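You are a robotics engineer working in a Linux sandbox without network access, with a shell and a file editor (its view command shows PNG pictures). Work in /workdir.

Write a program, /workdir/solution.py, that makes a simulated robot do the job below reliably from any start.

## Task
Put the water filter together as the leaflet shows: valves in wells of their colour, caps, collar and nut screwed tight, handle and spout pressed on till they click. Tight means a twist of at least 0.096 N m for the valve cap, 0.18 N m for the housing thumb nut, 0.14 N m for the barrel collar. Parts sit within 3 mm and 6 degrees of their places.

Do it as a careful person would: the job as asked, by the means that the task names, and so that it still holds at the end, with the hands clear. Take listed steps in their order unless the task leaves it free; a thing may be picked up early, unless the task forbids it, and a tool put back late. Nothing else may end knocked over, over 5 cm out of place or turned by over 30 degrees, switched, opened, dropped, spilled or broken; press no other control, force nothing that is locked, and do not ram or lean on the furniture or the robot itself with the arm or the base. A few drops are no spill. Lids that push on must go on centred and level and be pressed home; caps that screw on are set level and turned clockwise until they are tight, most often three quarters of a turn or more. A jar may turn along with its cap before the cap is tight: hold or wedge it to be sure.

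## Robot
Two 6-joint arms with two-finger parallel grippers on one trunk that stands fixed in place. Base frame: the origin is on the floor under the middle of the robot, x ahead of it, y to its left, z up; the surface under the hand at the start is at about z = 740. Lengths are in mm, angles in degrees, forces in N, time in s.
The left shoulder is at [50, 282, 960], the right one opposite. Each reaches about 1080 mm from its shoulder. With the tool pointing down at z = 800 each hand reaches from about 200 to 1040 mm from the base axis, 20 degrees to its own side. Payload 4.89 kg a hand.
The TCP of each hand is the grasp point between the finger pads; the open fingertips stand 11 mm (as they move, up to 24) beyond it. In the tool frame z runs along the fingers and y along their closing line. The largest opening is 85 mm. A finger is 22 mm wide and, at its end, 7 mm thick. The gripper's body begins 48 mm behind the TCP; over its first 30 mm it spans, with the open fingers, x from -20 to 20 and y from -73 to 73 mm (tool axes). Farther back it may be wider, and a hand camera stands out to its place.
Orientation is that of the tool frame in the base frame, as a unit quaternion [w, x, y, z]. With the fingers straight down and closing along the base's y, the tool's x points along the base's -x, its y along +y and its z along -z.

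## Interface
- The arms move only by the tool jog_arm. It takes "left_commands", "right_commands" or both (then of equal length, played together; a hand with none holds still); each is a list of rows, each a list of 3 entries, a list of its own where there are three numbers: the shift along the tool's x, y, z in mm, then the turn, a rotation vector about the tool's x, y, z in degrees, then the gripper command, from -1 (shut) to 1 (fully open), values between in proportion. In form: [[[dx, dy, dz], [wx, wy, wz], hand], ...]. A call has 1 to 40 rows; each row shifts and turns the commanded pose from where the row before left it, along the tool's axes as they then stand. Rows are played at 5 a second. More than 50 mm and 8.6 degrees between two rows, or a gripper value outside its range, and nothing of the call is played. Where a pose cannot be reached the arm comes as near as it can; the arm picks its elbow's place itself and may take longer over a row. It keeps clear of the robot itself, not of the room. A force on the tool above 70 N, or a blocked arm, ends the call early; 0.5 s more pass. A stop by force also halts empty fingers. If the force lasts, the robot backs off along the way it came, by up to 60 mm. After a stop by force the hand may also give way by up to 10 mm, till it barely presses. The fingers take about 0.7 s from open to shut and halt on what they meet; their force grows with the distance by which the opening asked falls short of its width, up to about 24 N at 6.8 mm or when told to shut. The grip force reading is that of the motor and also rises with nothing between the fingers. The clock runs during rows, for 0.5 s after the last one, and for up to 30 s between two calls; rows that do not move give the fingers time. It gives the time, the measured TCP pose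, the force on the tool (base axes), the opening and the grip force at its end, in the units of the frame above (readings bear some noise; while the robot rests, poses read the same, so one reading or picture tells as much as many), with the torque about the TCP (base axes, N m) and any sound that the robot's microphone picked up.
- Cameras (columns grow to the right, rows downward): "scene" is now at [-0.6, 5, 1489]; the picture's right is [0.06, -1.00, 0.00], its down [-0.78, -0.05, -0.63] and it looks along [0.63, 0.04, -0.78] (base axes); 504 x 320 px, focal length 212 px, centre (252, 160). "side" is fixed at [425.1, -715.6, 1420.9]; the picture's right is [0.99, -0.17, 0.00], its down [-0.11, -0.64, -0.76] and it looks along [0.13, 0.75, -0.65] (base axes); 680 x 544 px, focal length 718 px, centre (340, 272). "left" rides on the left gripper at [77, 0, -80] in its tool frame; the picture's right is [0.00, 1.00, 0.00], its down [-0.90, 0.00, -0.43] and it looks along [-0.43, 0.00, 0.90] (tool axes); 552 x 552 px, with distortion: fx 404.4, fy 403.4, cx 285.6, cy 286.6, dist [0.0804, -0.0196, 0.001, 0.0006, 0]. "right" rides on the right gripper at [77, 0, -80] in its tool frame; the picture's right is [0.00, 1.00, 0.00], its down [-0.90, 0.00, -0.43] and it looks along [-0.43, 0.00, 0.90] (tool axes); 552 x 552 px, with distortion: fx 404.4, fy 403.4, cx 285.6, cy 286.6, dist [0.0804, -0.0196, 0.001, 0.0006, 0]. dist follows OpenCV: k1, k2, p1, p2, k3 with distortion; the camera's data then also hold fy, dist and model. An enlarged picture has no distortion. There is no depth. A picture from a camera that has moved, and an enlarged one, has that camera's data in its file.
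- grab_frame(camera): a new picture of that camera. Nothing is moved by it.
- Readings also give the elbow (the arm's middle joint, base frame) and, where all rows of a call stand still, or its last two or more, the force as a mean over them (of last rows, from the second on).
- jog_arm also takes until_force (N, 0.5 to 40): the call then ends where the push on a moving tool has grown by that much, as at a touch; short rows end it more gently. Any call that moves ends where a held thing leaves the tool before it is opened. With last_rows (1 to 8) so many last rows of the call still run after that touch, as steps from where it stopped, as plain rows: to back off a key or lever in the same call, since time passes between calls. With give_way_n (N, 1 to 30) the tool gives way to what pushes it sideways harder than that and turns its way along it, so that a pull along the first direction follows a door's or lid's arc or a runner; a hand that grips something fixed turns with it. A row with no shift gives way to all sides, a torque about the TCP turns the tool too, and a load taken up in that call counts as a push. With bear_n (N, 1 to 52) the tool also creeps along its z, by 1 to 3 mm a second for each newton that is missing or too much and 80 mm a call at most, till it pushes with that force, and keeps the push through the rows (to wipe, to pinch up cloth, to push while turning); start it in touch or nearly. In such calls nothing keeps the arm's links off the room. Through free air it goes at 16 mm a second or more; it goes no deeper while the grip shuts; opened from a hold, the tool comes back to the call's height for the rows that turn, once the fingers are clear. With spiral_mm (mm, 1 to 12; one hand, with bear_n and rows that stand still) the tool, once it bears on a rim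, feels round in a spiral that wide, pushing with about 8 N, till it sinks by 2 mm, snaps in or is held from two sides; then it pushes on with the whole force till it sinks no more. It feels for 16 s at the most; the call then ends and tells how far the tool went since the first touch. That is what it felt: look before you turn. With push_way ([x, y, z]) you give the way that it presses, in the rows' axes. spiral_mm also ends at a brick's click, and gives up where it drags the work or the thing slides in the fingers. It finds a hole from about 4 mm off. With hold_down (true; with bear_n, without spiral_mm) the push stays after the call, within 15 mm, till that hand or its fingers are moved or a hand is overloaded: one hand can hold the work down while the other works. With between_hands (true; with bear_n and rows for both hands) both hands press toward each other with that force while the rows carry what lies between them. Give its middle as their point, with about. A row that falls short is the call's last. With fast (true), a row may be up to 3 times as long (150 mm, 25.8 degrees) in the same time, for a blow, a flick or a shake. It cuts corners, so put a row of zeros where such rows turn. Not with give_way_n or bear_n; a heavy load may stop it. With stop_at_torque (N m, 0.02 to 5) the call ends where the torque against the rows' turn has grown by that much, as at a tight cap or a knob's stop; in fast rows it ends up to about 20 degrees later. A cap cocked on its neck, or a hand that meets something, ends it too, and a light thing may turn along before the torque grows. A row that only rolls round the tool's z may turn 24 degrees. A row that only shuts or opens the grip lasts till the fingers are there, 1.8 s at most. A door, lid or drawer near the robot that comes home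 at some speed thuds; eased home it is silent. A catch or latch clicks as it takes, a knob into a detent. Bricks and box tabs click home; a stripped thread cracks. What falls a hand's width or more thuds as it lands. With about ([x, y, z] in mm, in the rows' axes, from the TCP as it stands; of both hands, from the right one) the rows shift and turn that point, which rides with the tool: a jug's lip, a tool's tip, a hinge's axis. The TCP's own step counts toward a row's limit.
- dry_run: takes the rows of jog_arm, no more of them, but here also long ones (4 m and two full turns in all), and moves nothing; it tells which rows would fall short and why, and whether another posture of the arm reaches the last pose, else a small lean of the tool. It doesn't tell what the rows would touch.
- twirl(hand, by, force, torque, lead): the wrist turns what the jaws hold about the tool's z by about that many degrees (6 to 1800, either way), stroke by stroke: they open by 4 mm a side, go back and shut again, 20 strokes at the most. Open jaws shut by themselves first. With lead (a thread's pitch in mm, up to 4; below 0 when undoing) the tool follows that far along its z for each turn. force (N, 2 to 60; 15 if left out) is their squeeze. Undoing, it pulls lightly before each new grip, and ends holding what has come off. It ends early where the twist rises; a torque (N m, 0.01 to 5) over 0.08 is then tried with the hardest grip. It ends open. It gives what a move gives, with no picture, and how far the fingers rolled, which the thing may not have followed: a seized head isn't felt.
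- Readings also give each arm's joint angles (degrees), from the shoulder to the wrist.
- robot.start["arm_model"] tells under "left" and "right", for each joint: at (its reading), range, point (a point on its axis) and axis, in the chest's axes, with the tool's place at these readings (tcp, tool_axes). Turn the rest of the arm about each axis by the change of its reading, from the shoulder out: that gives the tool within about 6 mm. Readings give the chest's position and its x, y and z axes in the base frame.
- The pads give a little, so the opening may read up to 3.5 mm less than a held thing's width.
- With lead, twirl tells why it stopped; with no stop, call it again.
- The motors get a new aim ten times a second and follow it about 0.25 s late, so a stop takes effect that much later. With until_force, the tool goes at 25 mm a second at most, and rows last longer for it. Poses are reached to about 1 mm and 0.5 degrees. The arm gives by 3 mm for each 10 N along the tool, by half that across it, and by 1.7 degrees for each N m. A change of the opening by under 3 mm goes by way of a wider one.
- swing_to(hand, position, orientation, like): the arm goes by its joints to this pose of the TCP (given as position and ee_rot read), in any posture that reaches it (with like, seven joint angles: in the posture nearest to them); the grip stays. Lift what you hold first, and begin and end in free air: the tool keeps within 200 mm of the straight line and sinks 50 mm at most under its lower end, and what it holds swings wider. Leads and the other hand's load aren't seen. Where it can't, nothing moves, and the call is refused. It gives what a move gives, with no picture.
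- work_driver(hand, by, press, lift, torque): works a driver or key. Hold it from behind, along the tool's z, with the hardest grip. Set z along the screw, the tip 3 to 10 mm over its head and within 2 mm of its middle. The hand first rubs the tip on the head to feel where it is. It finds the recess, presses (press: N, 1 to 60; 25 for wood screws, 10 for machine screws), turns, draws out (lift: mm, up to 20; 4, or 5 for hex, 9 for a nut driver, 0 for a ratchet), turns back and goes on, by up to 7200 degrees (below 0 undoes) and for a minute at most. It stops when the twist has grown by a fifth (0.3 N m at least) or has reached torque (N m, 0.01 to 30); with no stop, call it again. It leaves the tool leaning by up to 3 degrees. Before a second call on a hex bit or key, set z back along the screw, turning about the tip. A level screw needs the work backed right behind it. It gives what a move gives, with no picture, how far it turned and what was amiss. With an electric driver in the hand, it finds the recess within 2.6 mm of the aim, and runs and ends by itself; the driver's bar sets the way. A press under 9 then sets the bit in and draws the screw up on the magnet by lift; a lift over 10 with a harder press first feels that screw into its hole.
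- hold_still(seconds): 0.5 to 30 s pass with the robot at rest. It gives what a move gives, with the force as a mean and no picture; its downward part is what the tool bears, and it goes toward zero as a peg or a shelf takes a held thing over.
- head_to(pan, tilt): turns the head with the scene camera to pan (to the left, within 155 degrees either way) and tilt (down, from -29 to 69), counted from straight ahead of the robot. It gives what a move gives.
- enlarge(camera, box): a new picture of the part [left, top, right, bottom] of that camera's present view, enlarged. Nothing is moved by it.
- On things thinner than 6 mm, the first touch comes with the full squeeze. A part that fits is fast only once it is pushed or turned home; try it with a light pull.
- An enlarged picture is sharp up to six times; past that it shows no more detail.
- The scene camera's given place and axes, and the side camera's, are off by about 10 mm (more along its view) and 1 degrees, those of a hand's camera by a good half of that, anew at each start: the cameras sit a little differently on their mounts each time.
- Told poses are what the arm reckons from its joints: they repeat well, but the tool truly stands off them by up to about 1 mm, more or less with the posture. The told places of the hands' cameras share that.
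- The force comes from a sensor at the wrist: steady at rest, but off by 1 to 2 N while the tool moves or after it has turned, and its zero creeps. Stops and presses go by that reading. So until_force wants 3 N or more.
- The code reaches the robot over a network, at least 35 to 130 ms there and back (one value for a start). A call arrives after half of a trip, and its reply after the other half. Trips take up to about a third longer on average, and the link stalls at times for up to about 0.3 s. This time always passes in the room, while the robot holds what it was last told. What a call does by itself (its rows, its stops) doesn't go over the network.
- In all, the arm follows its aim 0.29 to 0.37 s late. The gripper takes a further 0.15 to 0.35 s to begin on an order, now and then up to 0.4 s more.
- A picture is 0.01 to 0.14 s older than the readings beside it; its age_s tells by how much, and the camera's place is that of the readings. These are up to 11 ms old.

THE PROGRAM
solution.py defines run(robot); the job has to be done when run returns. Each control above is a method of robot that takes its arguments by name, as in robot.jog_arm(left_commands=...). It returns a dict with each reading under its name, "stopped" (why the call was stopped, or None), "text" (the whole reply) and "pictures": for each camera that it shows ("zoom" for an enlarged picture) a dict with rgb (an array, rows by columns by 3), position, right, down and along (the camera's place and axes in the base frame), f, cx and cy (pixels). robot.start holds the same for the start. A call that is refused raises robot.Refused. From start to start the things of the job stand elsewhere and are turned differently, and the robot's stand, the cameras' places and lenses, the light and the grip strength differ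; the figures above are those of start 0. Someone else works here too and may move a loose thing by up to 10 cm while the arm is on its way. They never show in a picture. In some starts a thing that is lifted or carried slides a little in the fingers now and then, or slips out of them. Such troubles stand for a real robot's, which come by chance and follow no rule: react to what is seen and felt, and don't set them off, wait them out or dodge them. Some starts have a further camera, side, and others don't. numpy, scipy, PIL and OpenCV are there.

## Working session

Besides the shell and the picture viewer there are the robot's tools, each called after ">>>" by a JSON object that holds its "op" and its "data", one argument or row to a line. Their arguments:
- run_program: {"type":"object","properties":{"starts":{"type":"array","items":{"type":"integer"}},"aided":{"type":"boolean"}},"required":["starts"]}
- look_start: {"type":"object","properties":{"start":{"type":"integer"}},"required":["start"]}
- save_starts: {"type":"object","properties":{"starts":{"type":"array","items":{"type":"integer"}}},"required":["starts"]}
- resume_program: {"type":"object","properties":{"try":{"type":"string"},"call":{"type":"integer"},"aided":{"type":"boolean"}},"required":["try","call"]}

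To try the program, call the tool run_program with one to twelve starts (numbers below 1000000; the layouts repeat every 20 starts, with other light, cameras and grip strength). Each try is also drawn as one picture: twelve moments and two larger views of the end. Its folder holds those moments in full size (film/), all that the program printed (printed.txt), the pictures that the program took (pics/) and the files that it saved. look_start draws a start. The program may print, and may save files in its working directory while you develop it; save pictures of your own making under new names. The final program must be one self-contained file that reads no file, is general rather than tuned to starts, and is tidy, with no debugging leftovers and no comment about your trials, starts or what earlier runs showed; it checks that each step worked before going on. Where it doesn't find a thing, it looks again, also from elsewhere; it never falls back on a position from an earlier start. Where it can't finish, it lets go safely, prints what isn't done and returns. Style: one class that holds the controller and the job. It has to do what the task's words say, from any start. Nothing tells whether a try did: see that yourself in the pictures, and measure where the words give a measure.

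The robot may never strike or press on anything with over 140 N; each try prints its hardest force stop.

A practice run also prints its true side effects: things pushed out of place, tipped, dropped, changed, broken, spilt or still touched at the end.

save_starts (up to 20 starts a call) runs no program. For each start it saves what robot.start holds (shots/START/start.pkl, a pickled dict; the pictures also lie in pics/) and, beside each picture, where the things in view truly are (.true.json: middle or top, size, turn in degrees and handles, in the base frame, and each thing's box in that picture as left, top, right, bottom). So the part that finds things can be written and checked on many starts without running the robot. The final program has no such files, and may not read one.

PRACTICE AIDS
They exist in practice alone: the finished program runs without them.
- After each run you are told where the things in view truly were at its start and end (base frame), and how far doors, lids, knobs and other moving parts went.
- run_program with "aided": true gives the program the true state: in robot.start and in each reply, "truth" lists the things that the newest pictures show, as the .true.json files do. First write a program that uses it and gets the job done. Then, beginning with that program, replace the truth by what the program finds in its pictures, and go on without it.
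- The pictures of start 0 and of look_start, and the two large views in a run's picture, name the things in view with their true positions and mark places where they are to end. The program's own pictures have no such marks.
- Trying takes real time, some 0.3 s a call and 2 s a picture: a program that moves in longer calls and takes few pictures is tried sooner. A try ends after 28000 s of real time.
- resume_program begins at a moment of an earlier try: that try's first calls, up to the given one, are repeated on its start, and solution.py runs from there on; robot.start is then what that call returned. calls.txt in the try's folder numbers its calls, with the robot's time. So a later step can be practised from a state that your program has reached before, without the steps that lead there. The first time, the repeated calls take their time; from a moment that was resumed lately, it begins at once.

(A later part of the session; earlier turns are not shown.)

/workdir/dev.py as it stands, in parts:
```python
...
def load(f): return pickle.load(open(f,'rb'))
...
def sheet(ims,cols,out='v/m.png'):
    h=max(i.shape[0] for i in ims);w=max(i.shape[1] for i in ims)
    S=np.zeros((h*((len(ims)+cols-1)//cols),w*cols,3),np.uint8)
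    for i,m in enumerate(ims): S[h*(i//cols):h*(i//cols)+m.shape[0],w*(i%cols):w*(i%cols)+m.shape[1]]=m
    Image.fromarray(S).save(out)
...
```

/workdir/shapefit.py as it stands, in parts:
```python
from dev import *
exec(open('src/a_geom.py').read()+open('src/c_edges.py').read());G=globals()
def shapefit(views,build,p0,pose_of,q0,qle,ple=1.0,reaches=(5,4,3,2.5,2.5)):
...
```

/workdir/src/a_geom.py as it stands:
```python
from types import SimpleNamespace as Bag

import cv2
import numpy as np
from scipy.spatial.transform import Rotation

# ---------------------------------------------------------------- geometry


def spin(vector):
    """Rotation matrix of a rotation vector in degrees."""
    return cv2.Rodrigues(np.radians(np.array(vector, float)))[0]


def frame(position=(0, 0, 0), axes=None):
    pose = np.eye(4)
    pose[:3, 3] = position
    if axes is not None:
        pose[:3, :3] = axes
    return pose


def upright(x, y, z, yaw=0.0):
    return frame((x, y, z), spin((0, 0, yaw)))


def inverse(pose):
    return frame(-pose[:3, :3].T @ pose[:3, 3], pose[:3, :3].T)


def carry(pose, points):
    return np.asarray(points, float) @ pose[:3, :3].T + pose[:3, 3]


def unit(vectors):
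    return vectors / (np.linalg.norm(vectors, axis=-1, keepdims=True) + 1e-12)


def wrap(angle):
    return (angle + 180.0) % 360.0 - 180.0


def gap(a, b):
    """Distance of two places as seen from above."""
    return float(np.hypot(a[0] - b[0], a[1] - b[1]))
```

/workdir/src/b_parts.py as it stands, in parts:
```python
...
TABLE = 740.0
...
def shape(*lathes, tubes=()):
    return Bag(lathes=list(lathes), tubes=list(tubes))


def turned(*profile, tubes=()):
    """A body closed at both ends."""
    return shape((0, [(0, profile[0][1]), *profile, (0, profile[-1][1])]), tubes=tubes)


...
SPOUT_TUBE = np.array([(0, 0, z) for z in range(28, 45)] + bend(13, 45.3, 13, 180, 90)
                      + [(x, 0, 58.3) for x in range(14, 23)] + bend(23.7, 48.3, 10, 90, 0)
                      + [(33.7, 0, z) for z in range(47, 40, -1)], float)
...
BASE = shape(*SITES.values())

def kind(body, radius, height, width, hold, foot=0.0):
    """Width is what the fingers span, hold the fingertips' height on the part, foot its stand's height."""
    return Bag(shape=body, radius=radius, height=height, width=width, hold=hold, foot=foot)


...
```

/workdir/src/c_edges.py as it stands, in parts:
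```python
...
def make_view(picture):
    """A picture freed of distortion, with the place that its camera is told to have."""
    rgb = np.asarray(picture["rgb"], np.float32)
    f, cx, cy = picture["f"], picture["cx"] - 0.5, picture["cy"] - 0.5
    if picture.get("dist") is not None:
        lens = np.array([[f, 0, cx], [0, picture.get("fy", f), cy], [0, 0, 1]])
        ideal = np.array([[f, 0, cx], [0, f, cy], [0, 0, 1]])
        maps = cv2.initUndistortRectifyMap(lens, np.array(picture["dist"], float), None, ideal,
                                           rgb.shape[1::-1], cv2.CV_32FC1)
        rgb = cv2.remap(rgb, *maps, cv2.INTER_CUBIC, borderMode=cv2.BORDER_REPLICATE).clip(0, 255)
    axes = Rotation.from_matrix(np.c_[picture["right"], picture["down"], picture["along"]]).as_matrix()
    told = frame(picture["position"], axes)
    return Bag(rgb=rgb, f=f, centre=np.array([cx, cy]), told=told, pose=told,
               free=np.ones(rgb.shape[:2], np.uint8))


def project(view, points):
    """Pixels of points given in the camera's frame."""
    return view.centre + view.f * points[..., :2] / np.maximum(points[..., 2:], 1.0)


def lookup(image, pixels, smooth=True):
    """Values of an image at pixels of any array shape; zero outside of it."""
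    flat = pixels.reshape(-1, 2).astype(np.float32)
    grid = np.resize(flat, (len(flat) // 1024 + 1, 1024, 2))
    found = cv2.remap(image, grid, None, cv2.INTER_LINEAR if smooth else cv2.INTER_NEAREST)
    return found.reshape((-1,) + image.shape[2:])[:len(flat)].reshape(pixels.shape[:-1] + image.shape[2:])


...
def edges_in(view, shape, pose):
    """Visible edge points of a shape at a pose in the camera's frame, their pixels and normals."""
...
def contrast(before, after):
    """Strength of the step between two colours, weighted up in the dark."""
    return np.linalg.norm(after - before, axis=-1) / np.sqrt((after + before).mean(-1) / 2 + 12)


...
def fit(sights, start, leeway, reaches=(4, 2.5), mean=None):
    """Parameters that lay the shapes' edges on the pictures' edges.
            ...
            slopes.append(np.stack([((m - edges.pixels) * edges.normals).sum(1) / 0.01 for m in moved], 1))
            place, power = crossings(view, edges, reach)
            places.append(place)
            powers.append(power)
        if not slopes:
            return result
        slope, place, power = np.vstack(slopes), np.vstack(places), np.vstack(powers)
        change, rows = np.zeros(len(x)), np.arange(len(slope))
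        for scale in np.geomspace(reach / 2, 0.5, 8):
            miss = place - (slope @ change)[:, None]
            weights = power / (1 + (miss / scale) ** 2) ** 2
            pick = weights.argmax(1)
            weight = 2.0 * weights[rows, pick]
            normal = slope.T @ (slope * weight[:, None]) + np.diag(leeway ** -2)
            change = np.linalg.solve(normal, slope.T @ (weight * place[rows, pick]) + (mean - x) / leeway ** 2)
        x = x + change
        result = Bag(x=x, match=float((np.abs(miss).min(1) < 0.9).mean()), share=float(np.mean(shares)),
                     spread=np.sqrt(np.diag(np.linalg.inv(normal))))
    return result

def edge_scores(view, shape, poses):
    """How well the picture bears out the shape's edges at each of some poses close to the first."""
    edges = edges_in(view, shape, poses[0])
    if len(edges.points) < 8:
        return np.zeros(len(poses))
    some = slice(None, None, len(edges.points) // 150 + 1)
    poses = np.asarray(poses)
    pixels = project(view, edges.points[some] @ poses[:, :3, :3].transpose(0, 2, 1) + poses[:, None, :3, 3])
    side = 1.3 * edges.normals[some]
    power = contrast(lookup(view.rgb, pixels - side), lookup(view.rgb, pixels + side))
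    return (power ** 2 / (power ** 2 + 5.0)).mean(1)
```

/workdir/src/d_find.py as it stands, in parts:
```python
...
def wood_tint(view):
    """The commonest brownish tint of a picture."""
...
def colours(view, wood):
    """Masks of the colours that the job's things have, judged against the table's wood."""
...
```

View /workdir/v/m.png

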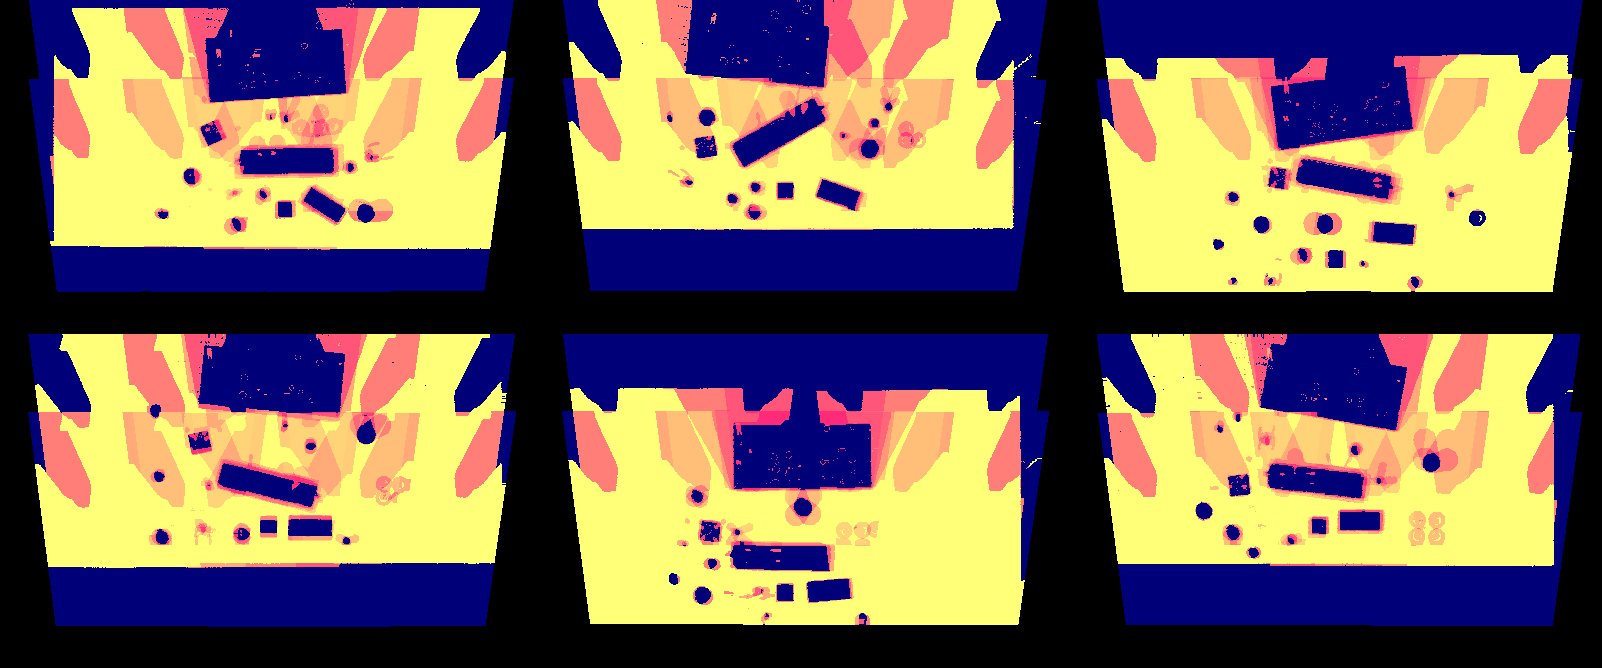

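View /workdir/v/n.png

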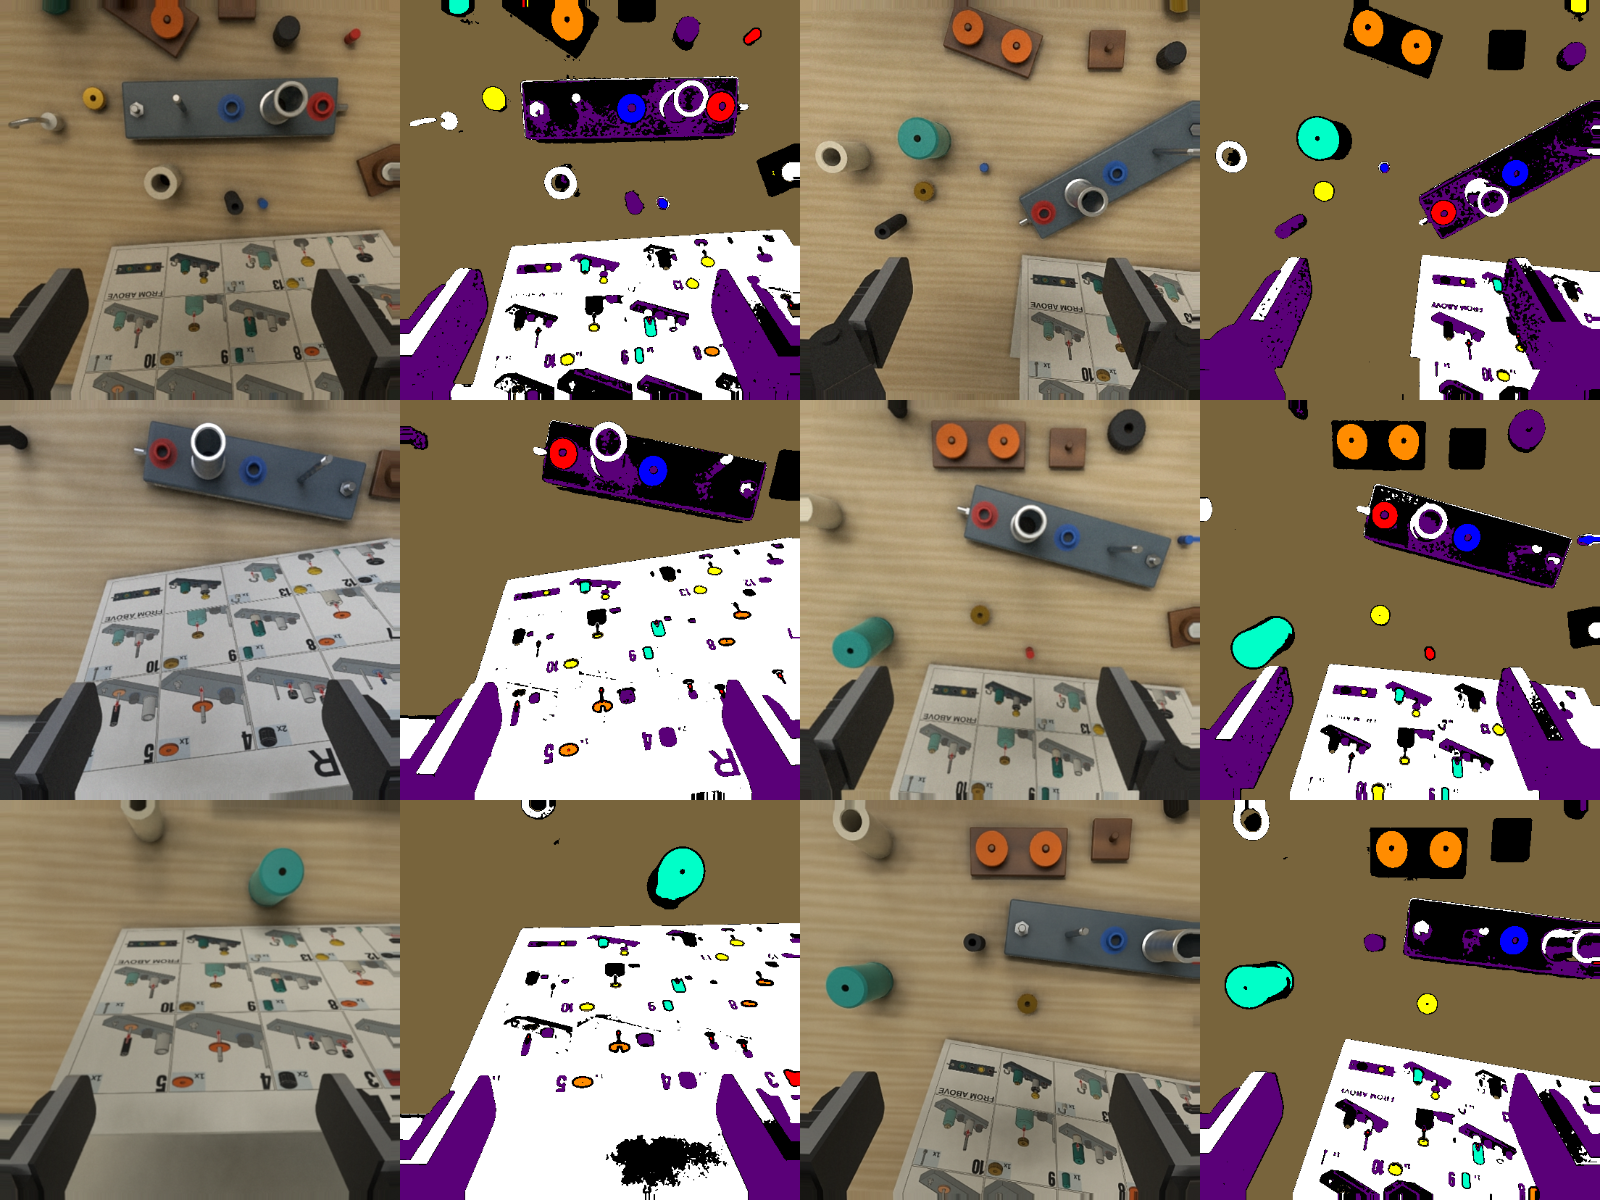

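```bash
cd /workdir && python - <<'E'
import re
s=open('src/c_edges.py').read()
s=s.replace('''    f, cx, cy = picture["f"], picture["cx"] - 0.5, picture["cy"] - 0.5
''','''    free = np.ones(rgb.shape[:2], np.uint8)
    f, cx, cy = picture["f"], picture["cx"] - 0.5, picture["cy"] - 0.5
''')
s=s.replace('''.clip(0, 255)
    axes''','''.clip(0, 255)
        free = cv2.remap(free, *maps, cv2.INTER_NEAREST)
    axes''')
s=s.replace('''pose=told,
               free=np.ones(rgb.shape[:2], np.uint8))''','''pose=told, free=free)''')
i=s.index('def edge_scores')
s=s[:i]+'''def refine(views, shape, pose, leeway, reach=3.0):
    """The pose near a given one that fits the views best.

    Leeway gives the shifts and the turns about the base axes that may be expected, reach how far
    (mm) the edges may lie off.
    """
    pivot = carry(pose, shape.middle)

    def moved(x):
        return frame(pivot + x[:3], spin(x[3:])) @ frame(-pivot) @ pose

    widest = max(4.0, reach * max(scale(view, pivot) for view in views))
    result = fit([(view, shape, lambda x, eye=inverse(view.pose): eye @ moved(x)) for view in views], np.zeros(6),
                 np.maximum(leeway, 1e-3), np.geomspace(widest, 2.5, 2 + int(np.log2(widest / 3))))
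    result.pose = moved(result.x)
    return result


def slide(view, shape, pose, shifts, blur=1.3):
    """Score and pose of that shift of a shape which the picture's edges bear out best."""
    eye = inverse(view.pose)
    edges = edges_in(view, shape, eye @ frame(shifts.mean(0)) @ pose)
    if len(edges.points) < 12:
        return 0.0, pose
    some = slice(None, None, len(edges.points) // 150 + 1)
    pixels = project(view, carry(eye @ pose, edges.points[some]) + (shifts @ eye[:3, :3].T)[:, None])
    side = max(1.3, blur * scale(view, pose[:3, 3])) * edges.normals[some]
    power = contrast(lookup(view.rgb, pixels - side), lookup(view.rgb, pixels + side))
    scores = (power ** 2 / (power ** 2 + 5.0)).mean(1)
    return float(scores.max()), frame(shifts[scores.argmax()]) @ pose


def silhouette(view, shape, pose):
    """Mask of the pixels that the turned bodies of a shape cover."""
    mask, angle = np.zeros_like(view.free), np.linspace(0, 2 * np.pi, 32)
    for x, profile in shape.lathes:
        rings = [np.c_[x + r * np.cos(angle), r * np.sin(angle), z + 0 * angle] for r, z in profile]
        pixels = project(view, carry(inverse(view.pose) @ pose, rings)).clip(-9999, 9999).astype(np.int32)
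        for pair in zip(pixels, pixels[1:]):
            cv2.fillConvexPoly(mask, cv2.convexHull(np.vstack(pair)), 1)
    return mask


'''
s=s.replace('''def lookup(''','''def scale(view, place):
    """Pixels to a millimetre at a place."""
    return view.f / np.linalg.norm(place - view.pose[:3, 3])


def lookup(''')
s=s.replace("for scale in np.geomspace(reach / 2, 0.5, 8):","for width in np.geomspace(reach / 2, 0.5, 8):").replace("(miss / scale)","(miss / width)")
open('src/c_edges.py','w').write(s)

s=open('src/b_parts.py').read()
s=s.replace('''    return Bag(lathes=list(lathes), tubes=list(tubes))''','''    corners = np.array([(x, 0, z) for x, profile in lathes for _, z in profile])
    return Bag(lathes=list(lathes), tubes=list(tubes), middle=(corners.min(0) + corners.max(0)) / 2)''')
i=s.index('def kind(')
s=s[:i]+'''def kind(colour, body, radius, height, width, hold, foot=0.0):
    """Width is what the fingers span, hold the fingertips' height on the part, foot its stand's height."""
    return Bag(colour=colour, shape=body, radius=radius, height=height, width=width, hold=hold, foot=foot)


VALVE = turned((6.45, 0.8), (6.45, 21.1), (5.5, 22))
KINDS = {
    "blue valve": kind("blue", VALVE, 6.5, 22, 13, 11.5),
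    "red valve": kind("red", VALVE, 6.5, 22, 13, 11.5),
    "valve cap": kind("black", turned((15.05, 0), (15.05, 24.3), (13.05, 26.3)), 15.5, 27, 31, 11),
    "seal": kind("orange", turned((21.05, 0.3), (21.05, 4.6), (5.35, 5), (4.5, 4.2)), 21, 5, 42, -1.5, 17.8),
    "carbon core": kind("black", turned((10.95, 0), (10.95, 69.3), (4.5, 68.8)), 11, 69.5, 22, 42),
    "ceramic element": kind("pale", turned((21, 0), (21, 69.6), (12.95, 70), (11.65, 69)), 21, 70, 42, 42),
    "filter housing": kind("teal", turned((26.7, 0), (26.7, 4.7), (25.95, 5.2), (25.95, 80.2), (22.95, 83.7),
                                          (4.3, 83.7)), 26.7, 84, 52, 54),
    "housing thumb nut": kind("yellow", turned((14.5, 4.3), (14.5, 13.9), (14.03, 14.9), (4.3, 14.9)),
                              15, 15, 30, 3.5),
    "piston": kind("pale", turned((13, 1), (13, 15.3), (6, 15.7), (6, 110.8), (4.45, 112.2)), 13, 112, 12, 84, 10),
    "barrel collar": kind("black", turned((23.8, 0), (24.05, 15), (22, 17), (6.6, 17)), 24.5, 17, 49, 3),
    "pump handle": kind("yellow", turned((11, 0), (11, 12), (20, 13), (21, 15.8), (21, 25), (17, 31.1)),
                        21, 33, 42, 11),
    "spout": kind("pale", turned((11.5, 0), (11.5, 22.3), tubes=[(3.5, SPOUT_TUBE)]), 11.5, 62, 23, 6),
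}


'''
open('src/b_parts.py','w').write(s)

s=open('src/a_geom.py').read()
s+='''def lattice(*spans):
    """All points that take each coordinate from its span."""
    return np.stack(np.meshgrid(*spans, indexing="ij"), -1).reshape(-1, len(spans)).astype(float)


def steps(reach, step):
    return np.arange(-(reach // step), reach // step + 1) * step


'''
open('src/a_geom.py','w').write(s)
E
cat > src/c_hand.py <<'E'
# ---------------------------------------------------------------- the hands

ARMS = {"left": (60.0, 420.0), "right": (60.0, -420.0)}
DOWN = np.diag([-1.0, 1.0, -1.0])


def tool(position, yaw, pitch=0.0):
    """A pose with the fingers down; at no yaw the hand's camera is on the robot's side."""
    return frame(position, spin((0, 0, yaw)) @ spin((0, pitch, 0)) @ DOWN)


def tips(width):
    """How far the fingertips stand beyond the TCP at an opening."""
    return np.sqrt(57.15 ** 2 - (width / 2 - 5.5) ** 2) - 32.95


def finger(width):
    """Level slices (x from, x to, y from, y to, z) of the finger on the tool's +y side."""
    pad, tip = width / 2, tips(width)
    return [(-11, 11, pad, pad + 8, tip), (-11, 11, pad, pad + 14, tip - 18), (-14, 14, pad, pad + 23, tip - 33),
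            (-19, 19, max(pad - 8, 0), pad + 32, tip - 44), (-20, 20, 0, max(pad + 33, 56), tip - 62)]


def hand_points(width):
    """Points on the undersides of the gripper and of its camera, in the tool frame."""
    slices = finger(width) + [(-20, 20, 0, 73, -55), (-38, 38, 0, 45, -78), (60, 105, 0, 25, -73),
                              (-55, 60, 0, 30, -85), (-60, 60, 0, 60, -180)]
    half = np.vstack([lattice(np.linspace(x0, x1, int((x1 - x0) / 6) + 2),
                              np.linspace(y0, y1, int((y1 - y0) / 6) + 2), [z]) for x0, x1, y0, y1, z in slices])
    return np.vstack([half, half * (1, -1, 1)])


def hide_fingers(view, mount, width):
    corners = [lattice((x0 - 1.5, x1 + 1.5), (y0 - 0.5, y1 + 1.5), [z + 1.5]) for x0, x1, y0, y1, z in finger(width)]
    for side in (1, -1):
        for pair in zip(corners, corners[1:]):
            pixels = project(view, carry(inverse(mount), np.vstack(pair) * (1, side, 1)))
            cv2.fillConvexPoly(view.free, cv2.convexHull(pixels.astype(np.int32)), 0)


def easy_yaw(hand, place):
    """The yaw at which the wrist's last joint is in the middle of its range."""
    x, y = ARMS[hand]
    lean = np.arcsin(min(1.0, 134 / gap(place, ARMS[hand])))
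    return np.degrees(np.arctan2(place[1] - y, place[0] - x) + np.sign(y) * lean)


E
cat >> src/d_find.py <<'E'
CELL = 3.0
CORNER = np.array([60.0, -810.0])
CELLS = (380, 540)
GROUND = lattice(*(CORNER[i] + CELL * np.arange(CELLS[i]) for i in (0, 1)), [TABLE]).reshape(*CELLS, 3)


def cells(points):
    """Where places lie on a chart of the table, as its pixels."""
    return ((np.asarray(points)[..., :2] - CORNER) / CELL)[..., ::-1]


def disc(radius):
    return cv2.getStructuringElement(cv2.MORPH_ELLIPSE, (2 * int(radius / CELL) + 1,) * 2)


def chart_table(views):
    """Where the table is bare, where parts may lie, and the heights of the stands and of the leaflet."""
    bare = sum(lookup(view.colours["wood"], project(view, carry(inverse(view.pose), GROUND)), False) for view in views)
    covered = cv2.medianBlur(np.uint8(bare == 0), 5)
    vast = cv2.morphologyEx(cv2.medianBlur(covered, 13), cv2.MORPH_OPEN, np.ones((41, 41), np.uint8))
    vast = cv2.dilate(vast, disc(25)) & covered | vast
    leaflet = vast * (np.cumsum(1 - vast, axis=0) > 20)
    heights = np.where(vast, np.minimum(2 * CELL * np.cumsum(leaflet, axis=0), 270) * leaflet, 12 * covered)
    return Bag(covered=covered, usable=1 - vast, heights=heights.astype(np.float32))


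def guess_base(chart):
    """The two poses of the base, end for end, that fit the likeliest oblong on the chart."""
    covered, best = chart.covered.astype(np.float32), (-np.inf, None)
    around = lattice(steps(170, CELL), steps(170, CELL), [0])
    for yaw in range(0, 180, 2):
        x, y, _ = np.abs(around @ spin((0, 0, yaw))).T
        inside = (x < 146) & (y < 39)
        border = (x < 161) & (y < 54) & ~inside
        pattern = (inside / inside.sum() - border / border.sum()).reshape(len(steps(170, CELL)), -1)
        _, score, _, (column, row) = cv2.minMaxLoc(cv2.filter2D(covered, -1, pattern))
        if score > best[0]:
            best = score, [upright(*GROUND[row, column], yaw + turn) for turn in (0, 180)]
    return best[1]


def rests(kind):
    """The poses in which a part stands as it is laid out."""
    return [upright(0, 0, TABLE + kind.foot, yaw) for yaw in range(0, 360, 10 if kind.shape.tubes else 360)]


def sees(view, kind, pose):
    pixel = project(view, carry(inverse(view.pose) @ pose, kind.shape.middle))
    return bool(lookup(view.free, pixel[None], False)[0])


def judge(views, kind, found):
    """Lowers a fit's match where the part's colour is missing from its place."""
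    shares = []
    for view in views:
        mask = silhouette(view, kind.shape, found.pose) & view.free
        shares.append((view.colours[kind.colour] & mask).sum() / max(1, mask.sum()))
    found.match *= min(1.0, np.mean(shares) / (0.15 if kind.colour == "pale" else 0.5), found.share / 0.5)
    return found


def find_parts(views, kind, poses, allowed):
    """Fits of a kind of part to the patches of its colour, the best first."""
    fits, span = [], steps(kind.radius + kind.height / 2, 1.5)
    for view in views:
        eye, turn = view.pose[:3, 3], view.pose[:3, :3]
        _, _, stats, middles = cv2.connectedComponentsWithStats(cv2.medianBlur(view.colours[kind.colour], 3))
        for area, middle in zip(stats[1:, 4], middles[1:]):
            ray = unit(turn @ np.r_[(middle - view.centre) / view.f, 1])
            tried = []
            for rest in poses:
                centre = carry(rest, kind.shape.middle)
                place = eye + ray * (centre[2] - eye[2]) / ray[2]
                size = area / scale(view, place) ** 2 * (ray @ turn[:, 2]) ** 3
                if 0.35 * kind.radius ** 2 < size < 9000 and allowed(place):
                    shifts = lattice(span, span, [0])
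                    axis = np.outer(steps(kind.shape.middle[2], 5), rest[:3, 2])
                    miss = np.linalg.norm(np.cross(shifts[:, None] + axis, ray), axis=2).min(1)
                    tried.append(slide(view, kind.shape, frame(place - centre) @ rest, shifts[miss < kind.radius + 4]))
            for _, pose in sorted(tried, key=lambda pair: -pair[0])[:1 + len(tried) // 30]:
                if not any(np.allclose(pose, other.pose, atol=np.array([0.2, 0.2, 0.2, 2.5])) for other in fits):
                    some = [other for other in views if other is view or sees(other, kind, pose)]
                    fits.append(judge(some, kind, refine(some, kind.shape, pose, (3, 3, 0, 0, 0, 5), 5)))
    return sorted(fits, key=lambda found: -found.match)


E
cat > det.py <<'E'
from dev import *
import time
G={};exec(''.join(open(f).read() for f in sorted(glob.glob('src/[abcd]_*.py'))),G);globals().update(G)
ims=[]
def tp(t):
    K=KINDS[t['name']];P=np.array([*t['centre'][:2],740+K.foot])
    if t['name']=='spout': P-=13.3*spin((0,0,t['yaw']))[:,0]
    return upright(*P,t['yaw'])
for d in sorted(glob.glob('runs/007*')):
    T=load(d+'/truth.pk');V=[];t=[t for t in T if t['name']=='filter base'][0];B=upright(*t['centre'][:2],740,t['yaw'])@frame((6.5,0,0))
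    for h in ARMS:
        W=[]
        for f in sorted(glob.glob(d+f'/0*{h}.pkl')):
            p=load(f);v=make_view(p);v.tool=p['tool'];v.pose=p['pose'];hide_fingers(v,inverse(v.tool)@v.pose,85);W.append(v)
        it=[(KINDS[t['name']].shape,tp(t)) for t in T if t['name'] in KINDS]+[(BASE,B)]
        r=fit([(v,S,lambda q,v=v,P=P:inverse(v.pose@frame(q[:3],spin(q[3:])))@P) for v in W for S,P in it],[0]*6,[5,5,5,.6,.6,.6],(16,10,6,4,3))
        for v in W: v.pose=v.pose@frame(r.x[:3],spin(r.x[3:]));v.colours=colours(v,wood_tint(v))
        V+=W
    ims.append((V[5].rgb*(.5+.5*V[5].free[...,None])+(1-V[5].free[...,None])*np.array([60,0,0])).astype(np.uint8))
    t0=time.time();C=chart_table(V);g=guess_base(C);print(d,r.match,[(inverse(B)@x)[:2,[0,3]].ravel() for x in g],time.time()-t0)
    ims.append(np.dstack([C.covered*255,C.usable*100,C.heights.clip(0,255)]).astype(np.uint8)[::-1,::-1])
    def ok(p):
        q=carry(inverse(B),p);return lookup(C.usable,cells(p)[None],False)[0] and not(abs(q[0])<146 and abs(q[1])<40)
    for n,K in KINDS.items():
        t0=time.time();F=find_parts(V,K,rests(K),ok);tt=[tp(t) for t in T if t['name']==n]
        print(f'  {n:18}',' '.join(f'{f.match:.2f}({min([gap(f.pose[:3,3],p[:3,3]) for p in tt]+[999]):.0f})' for f in F[:5]),len(F),round(time.time()-t0,1))
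sheet(ims[:8],4)
E
python det.py
```

```text
runs/007_start0 0.7963740137653181 [array([-1.  ,  0.59, -0.02,  4.88]), array([1.  , 0.59, 0.02, 4.88])] 1.7158598899841309
  blue valve         0.83(1) 1 0.0
  red valve          0.84(0) 0.31(3) 2 0.1
  valve cap          0.73(1) 0.71(0) 0.29(150) 0.28(239) 0.23(150) 20 0.7
  seal               0.84(0) 0.84(0) 2 0.2
  carbon core        0.92(0) 0.24(473) 0.21(468) 0.21(236) 0.19(495) 32 0.9
  ceramic element    0.76(0) 0.25(301) 0.24(312) 0.22(238) 0.18(183) 17 1.0
  filter housing     0.82(0) 1 0.1
  housing thumb nut  0.84(0) 0.28(385) 0.27(378) 0.26(394) 4 0.2
  piston             0.77(0) 0.26(129) 0.26(485) 0.26(293) 0.24(477) 22 1.3
  barrel collar      0.69(1) 0.17(135) 0.17(134) 0.14(216) 0.14(226) 16 0.8
  pump handle        0.86(0) 0.29(380) 0.28(379) 0.26(382) 0.21(374) 5 0.3
  spout              0.78(0) 0.55(0) 0.39(480) 0.39(484) 0.36(399) 46 9.3
runs/007_start11 0.8120658135283364 [array([ 1.  , -0.44,  0.  , -3.5 ]), array([-1.  , -0.44, -0.  , -3.5 ])] 1.5051653385162354
  blue valve         0.84(0) 1 0.0
  red valve          0.88(0) 1 0.0
  valve cap          0.74(0) 0.67(0) 0.35(470) 0.34(473) 0.25(266) 25 0.8
  seal               0.92(0) 0.84(0) 2 0.2
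  carbon core        0.97(0) 0.39(287) 0.34(414) 0.25(552) 0.23(542) 45 1.2
  ceramic element    0.78(0) 0.30(355) 0.27(531) 0.26(624) 0.21(320) 14 0.7
  filter housing     0.78(0) 1 0.3
  housing thumb nut  0.74(1) 0.29(445) 0.28(448) 0.28(462) 4 0.1
  piston             0.79(0) 0.31(242) 0.30(283) 0.30(115) 0.27(607) 14 0.9
  barrel collar      0.69(1) 0.17(557) 0.16(255) 0.16(556) 0.15(248) 22 1.0
  pump handle        0.86(0) 0.21(443) 0.21(442) 0.16(456) 0.12(437) 5 0.2
  spout              0.81(0) 0.65(0) 0.53(0) 0.47(118) 0.42(429) 49 8.0
runs/007_start19 0.808637186449444 [array([ 1.  ,  4.08,  0.02, -2.02]), array([-1.  ,  4.08, -0.02, -2.02])] 1.8697841167449951
  blue valve         0.80(1) 1 0.0
  red valve          0.80(0) 0.06(583) 2 0.0
  valve cap          0.76(1) 0.70(1) 0.28(110) 0.23(101) 0.23(658) 14 0.5
  seal               0.95(0) 0.88(1) 2 0.1
  carbon core        0.95(0) 0.46(719) 0.26(714) 0.25(570) 0.19(654) 26 0.9
  ceramic element    0.72(0) 0.27(594) 0.21(598) 0.20(604) 0.17(620) 8 0.5
  filter housing     0.80(0) 1 0.1
  housing thumb nut  0.95(0) 0.31(356) 0.29(344) 0.25(342) 4 0.1
  piston             0.80(0) 0.53(609) 0.32(430) 0.30(294) 0.26(296) 6 0.6
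  barrel collar      0.67(1) 0.20(152) 0.13(120) 0.13(221) 0.13(125) 13 0.7
  pump handle        0.84(0) 0.28(338) 0.26(345) 3 0.2
  spout              0.67(1) 0.66(1) 0.65(1) 0.41(306) 0.39(299) 32 7.1
runs/007_start3 0.73115193264447 [array([ 1.  ,  3.44, -0.  , -2.67]), array([-1.  ,  3.44,  0.  , -2.67])] 1.5079493522644043
  blue valve         0.84(0) 1 0.0
  red valve          0.87(0) 1 0.0
  valve cap          0.78(1) 0.77(1) 0.26(289) 0.26(289) 0.24(314) 17 0.5
  seal               0.88(0) 0.85(0) 2 0.2
  carbon core        0.93(0) 0.26(599) 0.24(595) 0.24(694) 0.22(303) 28 0.7
  ceramic element    0.72(1) 0.31(368) 0.28(562) 0.22(584) 0.18(592) 17 0.8
  filter housing     0.63(0) 1 0.2
  housing thumb nut  0.81(0) 0.26(521) 0.24(510) 0.23(516) 0.23(508) 5 0.2
  piston             0.74(0) 0.38(13) 0.34(455) 0.33(7) 0.30(156) 20 1.0
  barrel collar      0.69(0) 0.20(456) 0.18(588) 0.17(308) 0.15(308) 13 0.5
  pump handle        0.78(0) 0.24(510) 0.20(507) 0.14(502) 0.10(525) 5 0.2
  spout              0.82(0) 0.81(0) 0.51(0) 0.40(7) 0.39(257) 48 9.0
runs/007_start7 0.7463578632797908 [array([-1.  ,  3.48,  0.02,  1.17]), array([ 1.  ,  3.48, -0.02,  1.17])] 1.8304598331451416
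  blue valve         0.86(0) 0.20(491) 0.04(351) 3 0.1
  red valve          0.00(563) 1 0.0
  valve cap          0.71(0) 0.65(1) 0.29(85) 0.19(916) 0.19(79) 17 0.5
  seal               0.89(0) 0.87(0) 2 0.1
  carbon core        0.85(0) 0.37(230) 0.27(367) 0.23(126) 0.22(194) 23 0.7
  ceramic element    0.69(0) 0.24(450) 0.21(181) 0.20(422) 0.20(337) 14 0.9
  filter housing     0.70(0) 1 0.2
  housing thumb nut  0.25(612) 0.21(611) 0.19(611) 3 0.1
  piston             0.73(1) 0.30(213) 0.28(225) 0.25(220) 0.21(158) 19 1.1
  barrel collar      0.68(0) 0.19(108) 0.14(105) 0.09(597) 0.09(204) 11 0.4
  pump handle        0.76(0) 1 0.1
  spout              0.84(0) 0.57(0) 0.40(11) 0.39(137) 0.37(133) 35 5.3
runs/007_start8 0.7980699638118215 [array([-1.  ,  0.2 , -0.02,  2.84]), array([1.  , 0.2 , 0.02, 2.84])] 1.3032996654510498
  blue valve         0.88(1) 0.72(1) 2 0.0
  red valve          0.83(0) 1 0.0
  valve cap          0.69(1) 0.62(1) 0.35(206) 0.33(211) 0.27(193) 21 0.5
  seal               0.91(0) 0.88(0) 2 0.1
  carbon core        0.96(0) 0.41(562) 0.29(548) 0.26(434) 0.25(548) 34 0.6
  ceramic element    0.76(0) 0.26(446) 0.26(325) 0.25(581) 0.23(584) 13 0.6
  filter housing     0.79(1) 1 0.2
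  housing thumb nut  0.82(0) 0.29(437) 0.27(443) 0.26(444) 0.25(436) 5 0.2
  piston             0.73(0) 0.30(253) 0.30(424) 0.30(262) 0.28(154) 16 0.9
  barrel collar      0.59(0) 0.25(9) 0.21(188) 0.19(200) 0.13(271) 14 0.5
  pump handle        0.80(0) 0.23(440) 0.19(431) 0.15(426) 0.14(433) 5 0.2
  spout              0.74(0) 0.72(0) 0.51(0) 0.43(7) 0.42(140) 38 5.9
```

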